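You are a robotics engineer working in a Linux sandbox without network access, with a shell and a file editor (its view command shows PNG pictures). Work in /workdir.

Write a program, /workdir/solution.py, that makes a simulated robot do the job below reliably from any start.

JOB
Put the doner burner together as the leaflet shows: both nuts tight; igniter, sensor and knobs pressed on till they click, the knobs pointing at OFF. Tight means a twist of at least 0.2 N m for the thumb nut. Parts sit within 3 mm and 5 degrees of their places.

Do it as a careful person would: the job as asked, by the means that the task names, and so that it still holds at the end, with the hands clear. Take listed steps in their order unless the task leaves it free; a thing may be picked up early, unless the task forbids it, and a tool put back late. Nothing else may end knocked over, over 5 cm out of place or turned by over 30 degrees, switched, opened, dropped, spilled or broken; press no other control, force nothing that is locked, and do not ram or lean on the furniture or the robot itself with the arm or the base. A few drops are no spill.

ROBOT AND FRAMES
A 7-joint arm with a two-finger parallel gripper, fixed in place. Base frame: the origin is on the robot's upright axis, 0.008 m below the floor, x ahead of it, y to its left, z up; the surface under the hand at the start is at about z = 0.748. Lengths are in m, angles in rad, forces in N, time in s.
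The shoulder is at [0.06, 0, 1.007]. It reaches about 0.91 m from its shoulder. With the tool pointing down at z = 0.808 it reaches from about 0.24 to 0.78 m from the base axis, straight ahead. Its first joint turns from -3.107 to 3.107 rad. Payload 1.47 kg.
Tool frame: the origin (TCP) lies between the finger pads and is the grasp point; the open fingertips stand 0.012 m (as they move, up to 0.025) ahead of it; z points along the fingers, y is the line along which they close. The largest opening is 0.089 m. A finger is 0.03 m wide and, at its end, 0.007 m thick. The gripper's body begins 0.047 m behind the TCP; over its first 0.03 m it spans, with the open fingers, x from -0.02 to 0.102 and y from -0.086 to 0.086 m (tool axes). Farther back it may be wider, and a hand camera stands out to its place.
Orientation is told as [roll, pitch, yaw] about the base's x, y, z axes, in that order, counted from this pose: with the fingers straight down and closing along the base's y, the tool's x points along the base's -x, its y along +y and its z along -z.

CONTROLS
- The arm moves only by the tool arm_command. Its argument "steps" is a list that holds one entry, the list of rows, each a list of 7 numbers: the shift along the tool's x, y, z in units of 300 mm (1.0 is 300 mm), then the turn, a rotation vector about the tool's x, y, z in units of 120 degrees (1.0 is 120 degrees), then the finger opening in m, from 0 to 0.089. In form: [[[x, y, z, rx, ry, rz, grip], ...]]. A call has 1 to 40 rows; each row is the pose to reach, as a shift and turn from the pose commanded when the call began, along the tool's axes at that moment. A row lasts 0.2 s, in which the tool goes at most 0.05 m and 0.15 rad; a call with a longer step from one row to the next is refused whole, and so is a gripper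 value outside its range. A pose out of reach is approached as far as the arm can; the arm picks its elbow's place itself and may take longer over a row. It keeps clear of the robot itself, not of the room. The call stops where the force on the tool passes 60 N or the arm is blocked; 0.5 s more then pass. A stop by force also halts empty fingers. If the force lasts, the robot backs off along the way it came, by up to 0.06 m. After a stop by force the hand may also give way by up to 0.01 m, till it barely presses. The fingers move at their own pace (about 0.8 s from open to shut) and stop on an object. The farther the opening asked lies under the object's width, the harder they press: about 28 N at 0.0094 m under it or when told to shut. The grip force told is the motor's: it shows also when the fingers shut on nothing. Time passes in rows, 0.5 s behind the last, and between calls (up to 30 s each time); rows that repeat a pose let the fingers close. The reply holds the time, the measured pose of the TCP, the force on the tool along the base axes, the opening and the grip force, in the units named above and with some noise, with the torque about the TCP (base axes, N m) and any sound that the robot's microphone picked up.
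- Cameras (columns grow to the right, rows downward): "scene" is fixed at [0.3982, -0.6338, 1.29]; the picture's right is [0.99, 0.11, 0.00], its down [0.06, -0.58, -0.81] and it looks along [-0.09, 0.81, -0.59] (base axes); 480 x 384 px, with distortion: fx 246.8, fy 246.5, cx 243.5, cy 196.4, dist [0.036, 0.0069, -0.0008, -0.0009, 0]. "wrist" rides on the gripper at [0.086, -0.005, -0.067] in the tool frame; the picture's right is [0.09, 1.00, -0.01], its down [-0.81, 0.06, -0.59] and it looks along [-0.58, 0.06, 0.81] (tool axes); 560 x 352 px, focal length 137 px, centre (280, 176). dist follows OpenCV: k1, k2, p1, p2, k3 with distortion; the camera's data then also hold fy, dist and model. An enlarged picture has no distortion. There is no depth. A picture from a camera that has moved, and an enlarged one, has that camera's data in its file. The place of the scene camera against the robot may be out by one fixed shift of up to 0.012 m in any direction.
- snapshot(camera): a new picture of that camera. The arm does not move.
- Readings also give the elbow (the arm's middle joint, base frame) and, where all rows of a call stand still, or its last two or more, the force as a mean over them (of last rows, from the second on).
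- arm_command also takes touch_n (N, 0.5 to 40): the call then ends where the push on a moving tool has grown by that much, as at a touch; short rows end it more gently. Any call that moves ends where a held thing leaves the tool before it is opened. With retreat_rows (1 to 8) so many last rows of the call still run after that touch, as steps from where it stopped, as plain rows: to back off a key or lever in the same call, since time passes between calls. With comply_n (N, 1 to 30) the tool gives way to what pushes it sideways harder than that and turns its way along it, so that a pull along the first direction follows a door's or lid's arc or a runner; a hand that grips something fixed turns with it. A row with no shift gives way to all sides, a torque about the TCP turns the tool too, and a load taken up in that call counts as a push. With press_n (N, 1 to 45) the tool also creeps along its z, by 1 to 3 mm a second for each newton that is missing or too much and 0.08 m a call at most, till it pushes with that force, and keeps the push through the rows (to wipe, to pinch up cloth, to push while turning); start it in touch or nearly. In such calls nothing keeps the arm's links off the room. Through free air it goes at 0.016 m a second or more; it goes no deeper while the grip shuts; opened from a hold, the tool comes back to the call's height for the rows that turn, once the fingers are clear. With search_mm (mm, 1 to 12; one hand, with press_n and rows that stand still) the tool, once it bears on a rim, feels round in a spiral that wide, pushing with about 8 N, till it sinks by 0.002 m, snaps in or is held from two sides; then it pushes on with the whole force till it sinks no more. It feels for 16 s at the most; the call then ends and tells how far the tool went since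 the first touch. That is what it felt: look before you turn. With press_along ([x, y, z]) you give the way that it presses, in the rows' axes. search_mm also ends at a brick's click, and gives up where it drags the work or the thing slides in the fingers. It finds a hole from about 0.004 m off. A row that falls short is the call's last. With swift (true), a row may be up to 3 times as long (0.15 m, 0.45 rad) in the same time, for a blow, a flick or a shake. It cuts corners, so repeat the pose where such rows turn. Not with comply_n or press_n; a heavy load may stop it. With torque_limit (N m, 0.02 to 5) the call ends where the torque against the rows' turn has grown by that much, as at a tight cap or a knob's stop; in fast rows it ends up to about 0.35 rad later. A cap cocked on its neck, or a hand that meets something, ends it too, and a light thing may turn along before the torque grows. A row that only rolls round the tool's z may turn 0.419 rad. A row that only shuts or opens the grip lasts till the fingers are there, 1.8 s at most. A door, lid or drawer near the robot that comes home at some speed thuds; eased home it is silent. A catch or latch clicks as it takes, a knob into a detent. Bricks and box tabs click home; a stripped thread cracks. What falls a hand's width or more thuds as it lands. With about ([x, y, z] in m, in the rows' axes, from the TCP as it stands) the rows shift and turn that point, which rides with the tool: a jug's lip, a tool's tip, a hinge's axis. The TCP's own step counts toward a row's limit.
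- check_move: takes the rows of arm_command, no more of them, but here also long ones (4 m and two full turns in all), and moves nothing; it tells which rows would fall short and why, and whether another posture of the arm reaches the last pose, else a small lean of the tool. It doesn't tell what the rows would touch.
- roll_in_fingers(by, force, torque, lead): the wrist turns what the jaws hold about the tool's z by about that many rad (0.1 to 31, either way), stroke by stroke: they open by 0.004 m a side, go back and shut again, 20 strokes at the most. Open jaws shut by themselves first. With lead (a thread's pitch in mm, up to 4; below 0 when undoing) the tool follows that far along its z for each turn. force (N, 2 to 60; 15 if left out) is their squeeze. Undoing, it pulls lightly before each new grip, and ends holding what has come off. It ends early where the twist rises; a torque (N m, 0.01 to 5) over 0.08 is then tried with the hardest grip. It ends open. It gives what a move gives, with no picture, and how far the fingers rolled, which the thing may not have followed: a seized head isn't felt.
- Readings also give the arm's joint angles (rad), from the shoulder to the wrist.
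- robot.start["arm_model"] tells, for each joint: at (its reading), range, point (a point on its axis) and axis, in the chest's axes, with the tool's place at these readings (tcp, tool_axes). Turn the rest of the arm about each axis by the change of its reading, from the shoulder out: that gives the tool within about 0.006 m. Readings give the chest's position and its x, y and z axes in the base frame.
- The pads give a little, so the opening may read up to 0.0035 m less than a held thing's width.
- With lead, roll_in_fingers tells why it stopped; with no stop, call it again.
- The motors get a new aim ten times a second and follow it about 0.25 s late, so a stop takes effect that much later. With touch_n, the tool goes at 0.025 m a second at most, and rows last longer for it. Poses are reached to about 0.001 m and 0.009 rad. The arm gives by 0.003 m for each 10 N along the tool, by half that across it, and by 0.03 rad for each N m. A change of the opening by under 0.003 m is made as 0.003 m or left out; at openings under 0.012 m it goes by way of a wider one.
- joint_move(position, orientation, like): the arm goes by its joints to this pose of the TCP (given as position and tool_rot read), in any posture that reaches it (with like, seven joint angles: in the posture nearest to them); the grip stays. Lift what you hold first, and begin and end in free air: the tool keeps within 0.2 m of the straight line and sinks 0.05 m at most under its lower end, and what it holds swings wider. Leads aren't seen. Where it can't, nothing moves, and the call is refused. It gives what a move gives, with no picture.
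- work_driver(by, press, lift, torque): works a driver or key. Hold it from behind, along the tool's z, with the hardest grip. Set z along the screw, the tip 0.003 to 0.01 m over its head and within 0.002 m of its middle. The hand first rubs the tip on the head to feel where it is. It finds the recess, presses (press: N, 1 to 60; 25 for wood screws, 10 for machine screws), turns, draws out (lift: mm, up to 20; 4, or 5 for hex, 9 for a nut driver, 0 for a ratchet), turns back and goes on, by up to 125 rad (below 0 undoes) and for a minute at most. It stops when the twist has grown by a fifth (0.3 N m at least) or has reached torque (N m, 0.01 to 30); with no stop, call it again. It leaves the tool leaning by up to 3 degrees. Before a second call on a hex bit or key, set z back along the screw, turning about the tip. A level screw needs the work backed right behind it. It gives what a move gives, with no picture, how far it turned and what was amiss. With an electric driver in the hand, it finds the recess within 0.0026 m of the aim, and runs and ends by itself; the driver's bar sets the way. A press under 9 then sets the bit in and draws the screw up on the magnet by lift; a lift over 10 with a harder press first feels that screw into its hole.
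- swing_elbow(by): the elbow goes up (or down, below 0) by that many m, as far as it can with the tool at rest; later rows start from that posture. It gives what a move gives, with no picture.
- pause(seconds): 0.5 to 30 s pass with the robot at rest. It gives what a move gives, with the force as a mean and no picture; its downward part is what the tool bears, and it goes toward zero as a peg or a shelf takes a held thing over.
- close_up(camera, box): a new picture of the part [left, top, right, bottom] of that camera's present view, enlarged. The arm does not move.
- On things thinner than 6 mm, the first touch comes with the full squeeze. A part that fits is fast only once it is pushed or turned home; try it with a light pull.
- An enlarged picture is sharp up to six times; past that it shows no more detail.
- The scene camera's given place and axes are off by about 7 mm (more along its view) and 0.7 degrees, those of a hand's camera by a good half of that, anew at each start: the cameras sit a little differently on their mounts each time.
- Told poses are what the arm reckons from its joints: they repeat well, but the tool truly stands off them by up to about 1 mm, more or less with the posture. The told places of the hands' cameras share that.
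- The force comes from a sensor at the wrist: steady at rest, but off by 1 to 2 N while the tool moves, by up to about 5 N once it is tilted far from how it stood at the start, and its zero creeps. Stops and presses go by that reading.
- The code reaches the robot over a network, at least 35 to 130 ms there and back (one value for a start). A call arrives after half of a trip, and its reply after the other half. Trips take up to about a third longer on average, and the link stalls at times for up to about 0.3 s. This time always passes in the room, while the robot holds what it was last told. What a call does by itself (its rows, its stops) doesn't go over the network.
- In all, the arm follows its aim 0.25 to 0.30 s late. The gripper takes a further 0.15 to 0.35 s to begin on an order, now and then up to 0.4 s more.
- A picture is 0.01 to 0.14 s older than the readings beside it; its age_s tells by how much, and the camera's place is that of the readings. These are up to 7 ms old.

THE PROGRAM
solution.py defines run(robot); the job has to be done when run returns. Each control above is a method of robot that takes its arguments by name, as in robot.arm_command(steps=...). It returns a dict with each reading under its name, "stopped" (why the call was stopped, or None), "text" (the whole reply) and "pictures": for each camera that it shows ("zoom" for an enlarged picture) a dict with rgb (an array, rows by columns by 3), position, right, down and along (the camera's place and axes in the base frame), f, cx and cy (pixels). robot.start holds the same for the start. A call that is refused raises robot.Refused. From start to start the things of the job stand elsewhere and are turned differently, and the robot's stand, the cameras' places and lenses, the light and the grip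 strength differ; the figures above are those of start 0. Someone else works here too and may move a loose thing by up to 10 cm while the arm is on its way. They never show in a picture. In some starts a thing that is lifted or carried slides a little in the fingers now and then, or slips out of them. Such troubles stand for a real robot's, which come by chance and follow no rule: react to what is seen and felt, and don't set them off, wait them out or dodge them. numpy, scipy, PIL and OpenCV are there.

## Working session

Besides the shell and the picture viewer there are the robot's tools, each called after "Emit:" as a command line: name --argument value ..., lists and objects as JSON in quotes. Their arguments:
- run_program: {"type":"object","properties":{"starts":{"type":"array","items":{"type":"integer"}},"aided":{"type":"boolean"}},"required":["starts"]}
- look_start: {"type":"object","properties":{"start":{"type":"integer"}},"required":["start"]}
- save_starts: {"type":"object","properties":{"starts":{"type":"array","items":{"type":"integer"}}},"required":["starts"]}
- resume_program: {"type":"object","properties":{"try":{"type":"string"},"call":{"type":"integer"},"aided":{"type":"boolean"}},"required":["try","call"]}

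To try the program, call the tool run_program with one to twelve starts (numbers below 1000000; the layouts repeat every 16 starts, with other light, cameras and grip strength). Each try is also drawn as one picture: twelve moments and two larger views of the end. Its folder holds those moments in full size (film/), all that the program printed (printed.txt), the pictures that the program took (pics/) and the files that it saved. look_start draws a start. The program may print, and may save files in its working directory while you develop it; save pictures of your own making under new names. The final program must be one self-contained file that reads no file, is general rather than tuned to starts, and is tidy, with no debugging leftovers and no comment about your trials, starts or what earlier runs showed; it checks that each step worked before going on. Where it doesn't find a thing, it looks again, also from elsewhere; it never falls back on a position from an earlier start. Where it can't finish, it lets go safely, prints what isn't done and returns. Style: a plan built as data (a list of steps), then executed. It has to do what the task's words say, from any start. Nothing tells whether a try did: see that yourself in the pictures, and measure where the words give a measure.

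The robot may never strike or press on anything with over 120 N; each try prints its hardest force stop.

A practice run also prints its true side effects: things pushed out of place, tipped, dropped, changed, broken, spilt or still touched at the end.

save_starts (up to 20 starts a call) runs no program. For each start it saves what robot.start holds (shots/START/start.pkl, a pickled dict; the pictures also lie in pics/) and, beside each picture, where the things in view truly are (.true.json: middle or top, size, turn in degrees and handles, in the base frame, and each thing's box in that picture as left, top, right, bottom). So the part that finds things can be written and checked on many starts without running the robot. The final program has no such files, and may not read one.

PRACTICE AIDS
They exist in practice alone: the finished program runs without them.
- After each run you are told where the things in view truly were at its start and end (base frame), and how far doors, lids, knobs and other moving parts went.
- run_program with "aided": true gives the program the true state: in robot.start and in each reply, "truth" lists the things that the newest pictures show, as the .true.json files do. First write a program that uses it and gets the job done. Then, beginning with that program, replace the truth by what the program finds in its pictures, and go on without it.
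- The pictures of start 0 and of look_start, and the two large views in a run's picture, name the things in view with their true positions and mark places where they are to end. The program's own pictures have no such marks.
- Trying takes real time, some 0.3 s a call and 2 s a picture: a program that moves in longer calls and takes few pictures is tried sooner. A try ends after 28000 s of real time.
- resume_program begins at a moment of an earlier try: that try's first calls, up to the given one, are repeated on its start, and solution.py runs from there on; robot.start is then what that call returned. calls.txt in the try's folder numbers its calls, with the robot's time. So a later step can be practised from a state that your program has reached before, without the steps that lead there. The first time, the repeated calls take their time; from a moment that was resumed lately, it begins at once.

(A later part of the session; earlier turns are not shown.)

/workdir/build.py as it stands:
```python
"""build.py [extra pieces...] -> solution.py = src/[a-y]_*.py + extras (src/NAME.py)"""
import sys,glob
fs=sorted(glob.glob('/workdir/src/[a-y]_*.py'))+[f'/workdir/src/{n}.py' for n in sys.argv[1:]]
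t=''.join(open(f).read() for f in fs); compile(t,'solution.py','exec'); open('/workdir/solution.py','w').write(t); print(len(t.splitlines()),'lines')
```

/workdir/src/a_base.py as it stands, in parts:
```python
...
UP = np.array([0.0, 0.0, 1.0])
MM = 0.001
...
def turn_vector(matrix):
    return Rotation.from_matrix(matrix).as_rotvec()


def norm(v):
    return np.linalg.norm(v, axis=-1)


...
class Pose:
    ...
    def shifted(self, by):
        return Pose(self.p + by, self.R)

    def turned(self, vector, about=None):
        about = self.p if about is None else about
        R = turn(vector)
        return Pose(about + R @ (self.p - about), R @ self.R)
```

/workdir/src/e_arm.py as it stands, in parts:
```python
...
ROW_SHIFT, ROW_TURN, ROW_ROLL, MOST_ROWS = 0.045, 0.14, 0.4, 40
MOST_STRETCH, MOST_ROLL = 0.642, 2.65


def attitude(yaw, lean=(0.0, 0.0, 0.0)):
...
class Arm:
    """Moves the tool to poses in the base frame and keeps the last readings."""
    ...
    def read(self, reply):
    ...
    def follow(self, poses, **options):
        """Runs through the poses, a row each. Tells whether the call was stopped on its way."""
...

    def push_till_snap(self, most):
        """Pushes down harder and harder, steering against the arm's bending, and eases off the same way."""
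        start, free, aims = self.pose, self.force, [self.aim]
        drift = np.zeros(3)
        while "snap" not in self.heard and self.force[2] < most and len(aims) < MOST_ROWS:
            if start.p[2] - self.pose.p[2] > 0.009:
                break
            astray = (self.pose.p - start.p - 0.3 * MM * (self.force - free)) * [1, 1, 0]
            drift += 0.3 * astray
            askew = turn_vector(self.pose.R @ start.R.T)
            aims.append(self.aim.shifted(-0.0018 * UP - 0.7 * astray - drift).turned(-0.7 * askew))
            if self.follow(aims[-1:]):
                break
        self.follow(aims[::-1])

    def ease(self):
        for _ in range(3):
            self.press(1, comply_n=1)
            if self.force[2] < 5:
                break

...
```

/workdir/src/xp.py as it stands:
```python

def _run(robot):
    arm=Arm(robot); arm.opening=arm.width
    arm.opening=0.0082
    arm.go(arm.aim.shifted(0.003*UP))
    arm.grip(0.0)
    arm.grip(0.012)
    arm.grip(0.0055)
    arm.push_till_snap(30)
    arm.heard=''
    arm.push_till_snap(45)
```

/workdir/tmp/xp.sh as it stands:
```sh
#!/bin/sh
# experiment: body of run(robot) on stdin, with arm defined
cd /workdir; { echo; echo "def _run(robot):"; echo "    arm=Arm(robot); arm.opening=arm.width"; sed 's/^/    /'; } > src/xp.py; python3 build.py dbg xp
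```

Emit:
resume_program --try "016_start4" --call 291

```text
start 4: the program ran to its end; ended at 503 s after 43 calls; force stops 0; side effects: st sensor is still touched; picture: runs/018_start4/film.png
truly, at the start (base frame, m): burner case middle [0.678, 0.143, 0.788], turned -88.0 degrees; burner tile middle [0.71, 0.513, 0.75], turned -97.0 degrees; burner tile middle [0.426, 0.462, 0.75], turned -149.0 degrees; burner tile middle [0.568, 0.521, 0.75], turned -44.0 degrees; burner tile middle [0.345, 0.214, 0.75], turned -25.0 degrees; burner guard middle [0.498, 0.118, 0.759], turned 105.0 degrees; spacer middle [0.441, 0.007, 0.754], turned -97.0 degrees; spacer middle [0.366, -0.063, 0.754], turned -54.0 degrees; thumb nut middle [0.724, -0.133, 0.758], turned -93.0 degrees; gas knob middle [0.639, -0.244, 0.765], turned -57.0 degrees; spark igniter middle [0.64, -0.31, 0.777], turned -4.0 degrees; thumb nut middle [0.43, -0.144, 0.75], turned 124.0 degrees; gas knob middle [0.556, -0.414, 0.757], turned -156.0 degrees; flame sensor middle [0.689, -0.231, 0.777], turned 18.0 degrees; guard rest middle [0.521, 0.13, 0.75], turned -77.0 degrees
truly, at the end (base frame, m): burner case middle [0.678, 0.143, 0.788], turned -88.0 degrees; burner tile middle [0.717, 0.052, 0.794], turned 92.0 degrees; burner tile middle [0.711, 0.192, 0.794], turned -88.0 degrees; burner tile middle [0.713, 0.122, 0.794], turned 92.0 degrees; burner tile middle [0.708, 0.263, 0.794], turned 92.0 degrees; burner guard middle [0.498, 0.118, 0.759], turned 105.0 degrees; spacer middle [0.441, 0.007, 0.754], turned -97.0 degrees; spacer middle [0.366, -0.063, 0.754], turned -54.0 degrees; thumb nut middle [0.724, -0.133, 0.758], turned -93.0 degrees; gas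 knob middle [0.639, -0.244, 0.765], turned -57.0 degrees; spark igniter middle [0.664, 0.225, 0.814], turned 47.0 degrees; thumb nut middle [0.43, -0.144, 0.75], turned 124.0 degrees; gas knob middle [0.556, -0.414, 0.757], turned -156.0 degrees; flame sensor middle [0.67, 0.084, 0.814], turned 35.0 degrees; guard rest middle [0.521, 0.13, 0.75], turned -77.0 degrees; burner leaflet middle [0.944, 0.074, 0.886], turned -90.0 degrees
```

```bash
cd /workdir && ./ll 200 | sed 's/q3.* F/F/; s/push_till_snap<_run//'
```

```text
/workdir/runs/018_start4
 t457.1 __init__<_run [0.669 0.0847 0.8533] y-3.10 l0.00 F [0.5 0.4 0.7] T [-0.06 0.08 0. ] w7.4 0
 t457.9 go<_run [0.6691 0.0849 0.8564] y-3.10 l0.00 F [ 0.4 -0.4 1. ] T [ 0.04 0.06 -0.01] w7.4 0
 t459.3 grip<_run [0.6691 0.0848 0.8564] y-3.10 l0.00 F [ 0.4 -0.2 0.9] T [ 0.03 0.06 -0.01] w4.7 26
 t460.9 grip<_run [0.6691 0.0848 0.8563] y-3.10 l0.00 F [ 0.4 -0.3 0.9] T [ 0.02 0.07 -0.01] w12.1 0
 t462.4 grip<_run [0.6691 0.0848 0.8563] y-3.10 l0.00 F [ 0.5 -0.3 0.8] T [ 0.02 0.08 -0.01] w5.9 0
 t463.2  [0.6692 0.0846 0.8544] y-3.10 l0.00 F [-0.1 0. 0.5] T [-0.02 0. 0. ] w5.9 0
 t464.0  [0.6693 0.0845 0.8533] y-3.10 l0.00 F [0.3 0.1 0.7] T [-0.02 0.04 0. ] w5.9 0
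 t464.8  [0.6688 0.0853 0.8528] y-3.10 l0.00 F [ 0.4 -0.4 3.2] T [-0.04 0.07 0. ] w5.9 0
 t465.6  [0.6695 0.0851 0.8527] y-3.10 l0.00 F [ 0. -0.6 4.8] T [-0.04 0.06 0. ] w5.9 0
 t466.4  [0.6695 0.085 0.8525] y-3.10 l0.00 F [-0.1 -0.6 7.3] T [-0.07 0.06 -0.01] w5.9 0
 t467.4  [0.6692 0.0845 0.8522] y-3.10 l0.00 F [ 0.6 -0.4 9.3] T [-0.07 0.08 0. ] w5.9 0
 t468.3  [0.669 0.0846 0.8522] y-3.10 l0.00 F [ 0.4 -0.5 10.4] T [-0.08 0.07 0. ] w5.9 0
 t469.1  [0.6695 0.0845 0.852 ] y-3.10 l0.00 F [ 0.4 -0.9 12.9] T [-0.06 0.12 0. ] w5.9 0
 t469.9  [0.6694 0.0846 0.852 ] y-3.10 l0.01 F [ 0.5 -0.9 14.6] T [-0.06 0.08 0. ] w5.9 0
 t470.7  [0.6695 0.0846 0.8519] y-3.09 l0.00 F [ 0.4 -1.1 16.3] T [-0.05 0.1 0. ] w6.2 0
 t471.6  [0.6691 0.0846 0.8519] y-3.10 l0.01 F [ 0.5 -1.2 18.8] T [-0.07 0.09 0. ] w6.2 1
 t472.4  [0.6694 0.0847 0.8518] y-3.10 l0.00 F [ 0.8 -1.4 21.4] T [-0.05 0.14 -0.01] w6.2 1
 t473.9  [0.6685 0.0841 0.8511] y-3.10 l0.01 F [ 0.3 -0.7 22.4] T [-0.11 -0.03 0. ] w5.1 26 heard: snap
 t477.3  [0.6686 0.0841 0.8513] y-3.10 l0.00 F [ 1.4 -1.7 -9.1] T [-0.12 0.06 0.01] w4.7 27
 t478.1  [0.6687 0.0841 0.8513] y-3.10 l0.00 F [-0.9 -2.2 -9.2] T [-0.13 0.16 0.02] w4.7 26
 t478.9  [0.6686 0.0841 0.8513] y-3.10 l0.00 F [-0.6 -1.3 -6.2] T [-0.11 0.19 0. ] w4.7 26
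 t479.7  [0.6685 0.0841 0.8513] y-3.10 l0.00 F [ 0.4 -2. -1.9] T [-0.13 0.13 0.01] w4.7 27
 t480.6  [0.6684 0.084 0.8513] y-3.10 l0.01 F [ 2.6 -1.5 2.1] T [-0.1 0.08 0.01] w4.7 26
 t481.4  [0.6685 0.0841 0.8513] y-3.10 l0.00 F [ 1.7 -1.6 3.6] T [-0.09 -0.03 0. ] w4.7 26
 t482.2  [0.6686 0.0841 0.8513] y-3.10 l0.00 F [-0.4 -1.5 6.6] T [-0.15 0.04 0. ] w4.7 26
 t483.0  [0.6686 0.0841 0.8513] y-3.10 l0.00 F [-0.9 -2.6 9.1] T [-0.11 0.01 0.02] w4.7 26
 t483.8  [0.6685 0.0841 0.8513] y-3.10 l0.00 F [ 0.8 -2.4 10.9] T [-0.17 0.05 0.01] w4.7 26
 t484.6  [0.6684 0.0841 0.8513] y-3.10 l0.00 F [ 1.5 -2. 13.1] T [-0.12 0.09 0. ] w4.7 27
 t485.4  [0.6686 0.0841 0.8513] y-3.10 l0.00 F [ 0.7 -1.9 14. ] T [-0.17 0. 0.01] w4.7 26
 t486.2  [0.6685 0.0841 0.8513] y-3.10 l0.00 F [ 1.7 -2.2 16.1] T [-0.14 0.03 0.01] w4.7 26
 t487.1  [0.6684 0.084 0.8513] y-3.10 l0.00 F [ 2.2 -1.5 18.4] T [-0.15 0.09 0. ] w4.7 26
 t487.9  [0.6684 0.084 0.8513] y-3.10 l0.00 F [ 0.6 -1.9 21.3] T [-0.12 0.13 -0.01] w4.7 26
 t488.7  [0.6686 0.0841 0.8513] y-3.10 l0.00 F [-1.7 -2. 24.5] T [-0.11 0.07 0. ] w4.7 26
 t489.5  [0.6684 0.0841 0.8513] y-3.10 l0.00 F [ 2.6 -1. 24. ] T [-0.12 0.04 -0.01] w4.7 26
 t490.3  [0.6684 0.0841 0.8513] y-3.10 l0.00 F [ 1.1 -1.3 27. ] T [-0.13 0.08 0. ] w4.7 27
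 t491.1  [0.6686 0.084 0.8513] y-3.10 l0.00 F [-1.2 -1.8 30. ] T [-0.15 0.04 0. ] w4.7 26
 t491.9  [0.6684 0.084 0.8513] y-3.10 l0.00 F [ 0.1 -1.8 32. ] T [-0.14 0.03 -0.01] w4.7 26
 t492.8  [0.6683 0.0841 0.8513] y-3.09 l0.01 F [ 2.7 -1.9 32.1] T [-0.05 -0.09 -0.02] w4.7 26
 t493.6  [0.6683 0.0841 0.8513] y-3.10 l0.01 F [ 1.1 -1.9 35.3] T [-0.11 0. 0.01] w4.7 26
 t494.4  [0.6686 0.0841 0.8513] y-3.10 l0.00 F [-0.8 -2.5 37.9] T [-0.09 -0.07 0.01] w4.7 27
 t495.2  [0.6685 0.0841 0.8513] y-3.09 l0.00 F [ 0.2 -2.5 40. ] T [-0.08 0.07 -0.02] w4.7 26
 t496.0  [0.6683 0.0841 0.8513] y-3.09 l0.00 F [ 0.2 -1.9 42.4] T [-0.09 0.03 -0.02] w4.7 26
 t497.3  [0.6685 0.0841 0.8513] y-3.10 l0.00 F [-2. -2.4 2.2] T [-0.08 0.06 0. ] w4.7 26 stops so far: 1 stopped in row 1: the arm was blocked
 t502.9  [0.6687 0.0842 0.8513] y-3.10 l0.00 F [ 0.2 -2.5 -7.6] T [-0.02 -0.06 0.01] w4.7 26 stops so far: 1
END
```

```bash
cd /workdir && ./ctx 016_start4 "stops so far" 3 1; grep -c "stops so far" runs/016*/log.txt
tmp/xp.sh <<'EOF'
arm.opening=0.001
arm.push_till_snap(50)
EOF
```

```text
 t459.7 press<click [0.6723 0.0838 0.851 ] y-3.10 l0.02 q3 0.03 q7 0.10 F [-0.9 -0.7 14.8] T [-0.06 0.1 0. ] w9.4 2
 t462.3 press<click [0.6721 0.0837 0.8507] y-3.10 l0.02 q3 0.03 q7 0.11 F [-0.8 -0.4 26.3] T [-0.03 0.08 0. ] w9.7 3
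 t464.9 press<click [0.6716 0.0835 0.8507] y-3.10 l0.03 q3 0.03 q7 0.10 F [-0.2 -0.3 35.3] T [ 0.01 0.03 -0.01] w10.1 4
 t468.1 press<click [0.6683 0.084 0.851 ] y-3.10 l0.05 q3 0.03 q7 0.10 F [-1.1 0.1 43.7] T [-0.06 0.07 -0.02] w6.6 3 heard: snap stops so far: 1 stopped in row 10: the arm was blocked
 t470.0 press<ease [0.6682 0.0838 0.8515] y-3.10 l0.05 q3 0.03 q7 0.10 F [-0.3 0.2 1.3] T [-0.05 0.03 -0.01] w8.6 0 stops so far: 1 stopped in row 7: the held thing left the tool
runs/016_start0/log.txt:39
runs/016_start1/log.txt:37
runs/016_start2/log.txt:0
runs/016_start3/log.txt:0
runs/016_start4/log.txt:80
runs/016_start6/log.txt:62
runs/016_start7/log.txt:0
runs/016_start8/log.txt:0
1719 lines
```

Emit:
resume_program --try "016_start0" --call 637

```text
start 0: the program ran to its end; ended at 1166 s after 21 calls; force stops 0; side effects: st knob1 is still touched; picture: runs/019_start0/film.png
truly, at the start (base frame, m): burner case middle [0.644, 0.073, 0.79], turned -98.0 degrees; burner tile middle [0.332, 0.197, 0.754], turned 71.0 degrees; burner tile middle [0.359, 0.438, 0.754], turned -8.0 degrees; burner tile middle [0.586, 0.398, 0.754], turned -162.0 degrees; burner tile middle [0.519, 0.446, 0.754], turned 31.0 degrees; burner guard middle [0.483, 0.131, 0.766], turned -83.0 degrees; spacer middle [0.496, -0.077, 0.758], turned -118.0 degrees; spacer middle [0.779, 0.026, 0.758], turned 4.0 degrees; thumb nut middle [0.748, -0.321, 0.754], turned 58.0 degrees; gas knob middle [0.54, -0.276, 0.769], turned -105.0 degrees; spark igniter middle [0.623, -0.317, 0.779], turned -154.0 degrees; thumb nut middle [0.405, -0.324, 0.754], turned -178.0 degrees; gas knob middle [0.576, -0.343, 0.769], turned -19.0 degrees; flame sensor middle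 [0.641, -0.277, 0.779], turned -18.0 degrees; guard rest middle [0.467, 0.154, 0.755], turned -66.0 degrees
truly, at the end (base frame, m): burner case middle [0.644, 0.073, 0.79], turned -98.0 degrees; burner tile middle [0.691, 0.179, 0.796], turned 83.0 degrees; burner tile middle [0.683, 0.113, 0.796], turned 82.0 degrees; burner tile middle [0.665, -0.02, 0.796], turned -97.0 degrees; burner tile middle [0.674, 0.047, 0.796], turned 82.0 degrees; burner guard middle [0.679, 0.08, 0.814], turned -98.0 degrees; spacer middle [0.658, -0.073, 0.8], turned -119.0 degrees; thumb nut middle [0.699, 0.232, 0.825], turned 169.0 degrees; gas knob middle [0.54, -0.276, 0.769], turned -105.0 degrees; spark igniter middle [0.645, 0.151, 0.815], turned -177.0 degrees; thumb nut middle [0.657, -0.073, 0.825], turned -81.0 degrees; gas knob middle [0.628, 0.206, 0.808], turned -98.0 degrees; flame sensor middle [0.627, 0.019, 0.815], turned -27.0 degrees; guard rest middle [0.467, 0.154, 0.755], turned -66.0 degrees; burner leaflet middle [0.882, 0.184, 0.883], turned -79.0 degrees
```

```bash
cd /workdir && ./ll 200 | sed 's/q3.* F/F/; s/push_till_snap<_run//'
```

```text
/workdir/runs/019_start0
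 t1144.3 __init__<_run [0.6271 0.2064 0.8339] y3.01 l0.00 F [ 0.2 -1.1 -0. ] T [ 0.04 0.07 -0.01] w11.6 28
 t1145.1  [0.6271 0.2064 0.8338] y3.01 l0.00 F [-0.4 -1.4 1.8] T [ 0.04 0.09 -0.01] w11.6 28
 t1146.0  [0.6271 0.2064 0.8338] y3.01 l0.00 F [-1.8 -2. 5.2] T [ 0.06 0.13 -0.01] w11.2 28
 t1146.8  [0.627 0.2065 0.8337] y3.00 l0.00 F [-1.6 -2. 8.2] T [ 0.07 0.16 -0.01] w11.2 28
 t1147.7  [0.6271 0.2064 0.8337] y3.01 l0.00 F [-2.7 -1.7 10.6] T [ 0.09 0.14 -0.01] w11.2 28
 t1148.5  [0.627 0.2064 0.8337] y3.01 l0.00 F [ 0.3 -1.2 12.1] T [ 0.11 0.13 -0.01] w11.2 28
 t1149.3  [0.627 0.2064 0.8337] y3.01 l0.00 F [-0.7 -1.6 13.6] T [ 0.11 0.15 -0.01] w11.2 28
 t1150.1  [0.6271 0.2062 0.8337] y3.01 l0.00 F [-0.5 -0.9 15.7] T [ 0.1 0.11 -0.01] w11.2 28
 t1151.0  [0.6271 0.2063 0.8336] y3.01 l0.00 F [ 0.3 -0.7 17.6] T [ 0.12 0.09 -0.01] w11.2 28
 t1151.8  [0.627 0.2063 0.8336] y3.01 l0.00 F [ 0.9 -0.6 19.9] T [ 0.11 0.1 -0.01] w11.2 28
 t1152.6  [0.6271 0.2064 0.8336] y3.01 l0.00 F [-0.1 -0.9 21.3] T [ 0.09 0.09 -0.01] w11.2 28
 t1153.4  [0.6271 0.2064 0.8336] y3.01 l0.00 F [-0.3 -1.1 24.1] T [ 0.07 0.07 -0.01] w11.2 28
 t1154.2  [0.6271 0.2064 0.8335] y3.01 l0.00 F [-1.7 -1.9 26.8] T [ 0.06 0.12 -0.02] w11.2 28
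 t1155.1  [0.6271 0.2067 0.8333] y3.01 l0.01 F [ 1.4 -1.1 27.9] T [ 0.04 0.07 -0.01] w11.2 28
 t1155.9  [0.627 0.2066 0.832 ] y3.00 l0.00 F [ 1.2 -1.1 28. ] T [ 0.03 0.05 -0.01] w11.2 28
 t1156.9  [0.6271 0.2066 0.8319] y3.01 l0.00 F [-0.3 -0.7 31. ] T [ 0.03 0.12 -0.02] w11.2 28
 t1157.7  [0.627 0.2066 0.8319] y3.01 l0.00 F [ 0.8 -0.7 31.8] T [ 0.05 0.07 -0.01] w11.2 28
 t1158.5  [0.6271 0.2066 0.8319] y3.01 l0.00 F [ 0.7 -0.8 33.9] T [ 0.05 0. -0.01] w11.2 28
 t1159.4  [0.6271 0.2065 0.8319] y3.01 l0.00 F [-0.7 -0.4 36.9] T [ 0.03 0.06 -0.01] w11.2 28
 t1160.2  [0.6271 0.2065 0.8318] y3.01 l0.00 F [-0.4 -0.5 39.3] T [ 0.04 0.08 -0.01] w11.2 28
 t1161.0  [0.6271 0.206 0.831 ] y3.01 l0.00 F [ 1.6 0.6 38.7] T [ 0.05 0.07 -0.01] w11.2 28 heard: snap
 t1165.8  [0.6272 0.2061 0.8311] y3.01 l0.00 F [ 3.3 -0.1 0. ] T [ 0.17 -0.05 -0.02] w11.2 28
END
```

```bash
cd /workdir && for s in 0 1 6; do ./ctx 016_start$s "blocked" 2 1 3 | sed 's/q3.* F/F/'; done
```

```text
 t1149.5 press<click [0.6272 0.2063 0.8329] y3.01 l0.01 F [-0.8 -1.4 26.1] T [ 0.07 0.05 -0.01] w11.2 28
 t1152.1 press<click [0.6268 0.2059 0.8317] y3.01 l0.02 F [-0.4 -1.3 35.1] T [0.11 0. 0. ] w11.2 28
 t1155.2 press<click [0.6274 0.2058 0.8312] y3.01 l0.00 F [ 1.7 -0.4 43.5] T [ 0.01 0.08 -0.01] w11.6 28 heard: snap stops so far: 1 stopped in row 10: the arm was blocked
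 t1157.9 press<ease [0.6273 0.2058 0.8312] y3.01 l0.00 F [ 0.2 -0.9 1. ] T [ 0.05 0.03 -0.02] w11.6 27 stops so far: 1
 t1358.8 press<click [0.6104 0.479 0.8238] y-3.09 l0.15 F [-2.3 -1.2 14.5] T [-0.14 -0.06 0.01] w11.3 28
 t1361.5 press<click [0.6102 0.4789 0.8236] y-3.09 l0.16 F [-1.4 -0.4 25.9] T [-0.14 -0.07 0.01] w11.3 27
 t1364.6 press<click [0.6105 0.4789 0.8227] y-3.09 l0.15 F [-0.4 0.4 34.9] T [-0.09 -0.03 0.02] w11.3 28 heard: snap stops so far: 1 stopped in row 10: the arm was blocked
 t1367.2 press<ease [0.6104 0.4788 0.8227] y-3.09 l0.15 F [-0.4 0.3 1.1] T [-0.12 -0.02 0.02] w11.3 28 stops so far: 1
 t1149.5 press<click [0.6156 0.2741 0.8358] y-2.96 l0.01 F [-2.2 -0.4 25.8] T [ 0.04 -0.22 -0.02] w12.4 27
 t1152.0 press<click [0.6155 0.2739 0.8356] y-2.97 l0.00 F [-1.5 -0.2 35.5] T [-0.01 -0.24 -0.01] w12.4 28
 t1155.2 press<click [0.6157 0.274 0.8345] y-2.97 l0.00 F [-0.7 0.2 43.4] T [-0.05 -0.08 -0.01] w12.4 27 stops so far: 1 stopped in row 10: the arm was blocked
 t1157.8 press<click [0.6158 0.274 0.8345] y-2.97 l0.00 F [-5.9 -2. 33.1] T [ 0.08 -0.47 -0.02] w12.4 27 stops so far: 1
--
 t1177.7 press<click [0.6163 0.2742 0.8367] y-2.97 l0.01 F [-1.6 -0.6 26.4] T [-0.04 0. -0.01] w12.4 28 stops so far: 1
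 t1180.3 press<click [0.6161 0.2742 0.8365] y-2.97 l0.01 F [-1. -0. 35.6] T [-0.07 -0.26 0. ] w12.4 28 stops so far: 1
 t1183.4 press<click [0.6164 0.2744 0.8344] y-2.96 l0.00 F [-0.5 0.6 43.1] T [-0.04 -0.04 -0.01] w12.4 28 stops so far: 2 stopped in row 10: the arm was blocked
 t1186.5 press<click [0.6166 0.2744 0.8343] y-2.96 l0.00 F [-5.7 -2.3 32.7] T [-0.01 -0.09 -0.01] w12.4 28 stops so far: 3 stopped in row 10: the arm was blocked
 t1189.0 press<ease [0.6162 0.2744 0.8359] y-2.97 l0.00 F [-0.9 -0.1 1.2] T [ 0.01 -0.1 -0.01] w12.4 28 stops so far: 3
```

```bash
cd /workdir && python3 - <<'EOF'
p='/workdir/src/e_arm.py'; t=open(p).read()
a=t.index('    def push_till_snap'); b=t.index('    def ease(self)')
t=t[:a]+'''    def push_till_snap(self):
        """Pushes down harder and harder, steering against the arm's bending, and eases off the same way."""
        start, free = self.pose, self.force
        aims, bends, pushes = [self.aim], [], []
        drift = np.zeros(3)
        while "snap" not in self.heard and norm(self.aim.p - self.pose.p) < 0.032 and start.p[2] - self.pose.p[2] < 0.01:
            astray = (self.pose.p - start.p - 0.3 * MM * (self.force - free)) * [1, 1, 0]
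            drift += 0.3 * astray
            askew = turn_vector(self.pose.R @ start.R.T)
            aims.append(self.aim.shifted(-0.0018 * UP - 0.7 * astray - drift).turned(-0.7 * askew))
            if self.follow(aims[-1:]):
                break
            bends.append([*(self.aim.p - self.pose.p), *turn_vector(self.aim.R @ self.pose.R.T)])
            pushes.append(self.force[2] - free[2])
        way = aims[::-1]
        if "snap" not in self.heard and pushes and 15 < pushes[-1] < HARDEST_PUSH:
            give = np.polyfit(pushes, bends, 1)[0]
            further = [way[0].shifted(more * give[:3]).turned(more * give[3:])
                       for more in np.linspace(0, HARDEST_PUSH - pushes[-1], 9)]
            way = further + further[-1:] * 3 + further[::-2] + way
        self.follow(way)

'''+t[b:]
t=t.replace("MOST_STRETCH, MOST_ROLL = 0.642, 2.65\n","MOST_STRETCH, MOST_ROLL = 0.642, 2.65\nHARDEST_PUSH = 50.0\n")
open(p,'w').write(t)
EOF
tmp/xp.sh <<'EOF'
arm.opening=0.001
arm.push_till_snap()
arm.heard=''
f=arm.follow
arm.follow=lambda P,**k: f(P[:12])
arm.push_till_snap()
EOF
```

```text
1731 lines
```

Emit:
resume_program --try "016_start0" --call 637

```text
start 0: the program ran to its end; ended at 1187 s after 39 calls; force stops 0; side effects: st knob1 is still touched; picture: runs/020_start0/film.png
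truly, at the start (base frame, m): burner case middle [0.644, 0.073, 0.79], turned -98.0 degrees; burner tile middle [0.332, 0.197, 0.754], turned 71.0 degrees; burner tile middle [0.359, 0.438, 0.754], turned -8.0 degrees; burner tile middle [0.586, 0.398, 0.754], turned -162.0 degrees; burner tile middle [0.519, 0.446, 0.754], turned 31.0 degrees; burner guard middle [0.483, 0.131, 0.766], turned -83.0 degrees; spacer middle [0.496, -0.077, 0.758], turned -118.0 degrees; spacer middle [0.779, 0.026, 0.758], turned 4.0 degrees; thumb nut middle [0.748, -0.321, 0.754], turned 58.0 degrees; gas knob middle [0.54, -0.276, 0.769], turned -105.0 degrees; spark igniter middle [0.623, -0.317, 0.779], turned -154.0 degrees; thumb nut middle [0.405, -0.324, 0.754], turned -178.0 degrees; gas knob middle [0.576, -0.343, 0.769], turned -19.0 degrees; flame sensor middle [0.641, -0.277, 0.779], turned -18.0 degrees; guard rest middle [0.467, 0.154, 0.755], turned -66.0 degrees
truly, at the end (base frame, m): burner case middle [0.644, 0.073, 0.79], turned -98.0 degrees; burner tile middle [0.691, 0.179, 0.796], turned 83.0 degrees; burner tile middle [0.683, 0.113, 0.796], turned 82.0 degrees; burner tile middle [0.665, -0.02, 0.796], turned -97.0 degrees; burner tile middle [0.674, 0.047, 0.796], turned 82.0 degrees; burner guard middle [0.679, 0.08, 0.814], turned -98.0 degrees; spacer middle [0.658, -0.073, 0.8], turned -119.0 degrees; thumb nut middle [0.699, 0.232, 0.825], turned 169.0 degrees; gas knob middle [0.54, -0.276, 0.769], turned -105.0 degrees; spark igniter middle [0.645, 0.151, 0.815], turned -177.0 degrees; thumb nut middle [0.657, -0.073, 0.825], turned -81.0 degrees; gas knob middle [0.628, 0.206, 0.808], turned -98.0 degrees; flame sensor middle [0.627, 0.019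, 0.815], turned -27.0 degrees; guard rest middle [0.467, 0.154, 0.755], turned -66.0 degrees; burner leaflet middle [0.882, 0.184, 0.883], turned -79.0 degrees
```

```bash
cd /workdir && ./ll 200 | sed 's/q3.* F/F/; s/push_till_snap<_run//' | awk 'NR>12'; grep -B2 "t1358.8" runs/016_start1/log.txt | cut -c1-60; grep -B1 " 1358.8 s" runs/016_start1/calls.txt
```

```text
 t1153.5  [0.627 0.2064 0.8336] y3.01 l0.00 F [ 0.5 -1.3 23.8] T [0.11 0.08 0. ] w11.2 28
 t1154.3  [0.6272 0.2065 0.8335] y3.01 l0.00 F [-1.5 -1.6 26.6] T [ 0.06 0.01 -0.01] w11.2 28
 t1155.2  [0.6274 0.2065 0.833 ] y3.01 l0.00 F [-1.1 -1.7 28. ] T [ 0.05 0.02 -0.01] w11.2 28
 t1156.0  [0.6267 0.2064 0.8321] y3.01 l0.01 F [ 3.2 0.2 27.5] T [ 0.04 0.03 -0.01] w11.2 28
 t1156.8  [0.6267 0.2065 0.832 ] y3.01 l0.00 F [-0.1 -0.7 31.2] T [0.05 0.1 0. ] w11.2 28
 t1157.6  [0.627 0.2066 0.832 ] y3.00 l0.00 F [-1.3 -1.3 32.5] T [ 0.08 0.13 -0.01] w11.2 28
 t1158.5  [0.627 0.2066 0.832 ] y3.01 l0.00 F [-1.2 -1.5 34.9] T [ 0.06 0.1 -0.01] w11.2 28
 t1159.3  [0.6269 0.2065 0.832 ] y3.01 l0.00 F [-0.5 -0.5 37.2] T [ 0.07 0.09 -0.01] w11.2 28
 t1167.1  [0.6271 0.2064 0.831 ] y3.00 l0.00 F [3.5 0.4 0.1] T [ 0.14 -0.05 -0.01] w11.2 28 heard: snap
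 t1167.9 <lambda><push_till_snap [0.6271 0.2064 0.831 ] y3.00 l0.00 F [ 2.4 -0.2 0. ] T [ 0.15 -0.01 -0.01] w11.2 28
 t1168.9 <lambda><push_till_snap [0.6271 0.2064 0.831 ] y3.00 l0.00 F [-0.3 -1. 0.1] T [ 0.1 0.06 -0.01] w11.2 28
 t1169.7 <lambda><push_till_snap [0.6271 0.2064 0.831 ] y3.00 l0.00 F [ 1.3 -0.9 2.9] T [ 0.11 0.1 -0.01] w11.2 28
 t1170.5 <lambda><push_till_snap [0.627 0.2064 0.831 ] y3.00 l0.00 F [ 1.9 -0.1 5.5] T [ 0.08 0.19 -0.02] w11.2 28
 t1171.3 <lambda><push_till_snap [0.627 0.2063 0.831 ] y3.00 l0.00 F [5.7 1.3 4.6] T [ 0.07 0.33 -0.01] w11.2 28
 t1172.2 <lambda><push_till_snap [0.627 0.2063 0.831 ] y3.00 l0.00 F [ 2. -0.2 8.9] T [ 0.08 0.15 -0.01] w11.2 27
 t1173.0 <lambda><push_till_snap [0.627 0.2064 0.831 ] y3.00 l0.00 F [ 2.4 -0.2 11.3] T [ 0.21 0.26 -0.22] w11.2 28
 t1173.8 <lambda><push_till_snap [0.627 0.2064 0.831 ] y3.01 l0.00 F [ 4. 0. 12.8] T [ 0.18 0.3 -0.17] w11.6 28
 t1174.6 <lambda><push_till_snap [0.6269 0.2064 0.831 ] y3.01 l0.00 F [ 4.9 1.1 15. ] T [ 0.15 0.39 -0.19] w11.6 28
 t1175.4 <lambda><push_till_snap [0.627 0.2064 0.831 ] y3.01 l0.00 F [ 2.1 0.1 17.3] T [ 0.15 0.15 -0.03] w11.6 28
 t1176.3 <lambda><push_till_snap [0.6269 0.2064 0.831 ] y3.00 l0.00 F [ 3.9 0.2 19. ] T [ 0.15 0.36 -0.04] w11.6 28
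 t1177.1 <lambda><push_till_snap [0.6269 0.2064 0.831 ] y3.01 l0.01 F [ 4.1 1.6 20.5] T [ 0.14 0.37 -0.09] w11.6 28
 t1178.1 <lambda><push_till_snap [0.627 0.2064 0.831 ] y3.01 l0.00 F [-0.3 0. 24.7] T [ 0.11 0.08 -0.04] w11.6 28
 t1178.9 <lambda><push_till_snap [0.6269 0.2064 0.831 ] y3.00 l0.00 F [ 0.3 -0.1 27.1] T [ 0.12 0.18 -0.06] w11.2 28
 t1179.7 <lambda><push_till_snap [0.6269 0.2063 0.831 ] y3.00 l0.01 F [ 4.9 1. 26.8] T [ 0.09 0.26 -0.04] w11.2 28
 t1180.5 <lambda><push_till_snap [0.6269 0.2064 0.831 ] y3.00 l0.00 F [ 1.9 0. 30. ] T [ 0.09 0.08 -0.01] w11.2 28
 t1181.4 <lambda><push_till_snap [0.6269 0.2064 0.831 ] y3.00 l0.00 F [ 3.2 0.1 32.3] T [0.09 0.14 0. ] w11.2 28
 t1182.2 <lambda><push_till_snap [0.6269 0.2063 0.831 ] y3.00 l0.01 F [ 5.1 1.8 33.5] T [ 0.06 0.28 -0.04] w11.2 28
 t1183.0 <lambda><push_till_snap [0.627 0.2064 0.8309] y3.00 l0.00 F [ 0.2 -1.3 38.1] T [0.07 0.03 0. ] w11.2 28
 t1186.5 <lambda><push_till_snap [0.627 0.2064 0.831 ] y3.00 l0.00 F [ 1.2 -0.2 49.9] T [0.08 0.13 0.02] w11.6 28 stops so far: 1 stopped in row 12: the arm was blocked
END
  t1354.8 lower<reach_in [0.6103 0.4786 0.8239] y-3.09 l0.14
  t1356.2 grip<click [0.6104 0.4786 0.824 ] y-3.09 l0.14 q3 
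  t1358.8 press<click [0.6104 0.479  0.8238] y-3.09 l0.15 q3
777 1356.2 s arm_command
778 1358.8 s arm_command
```

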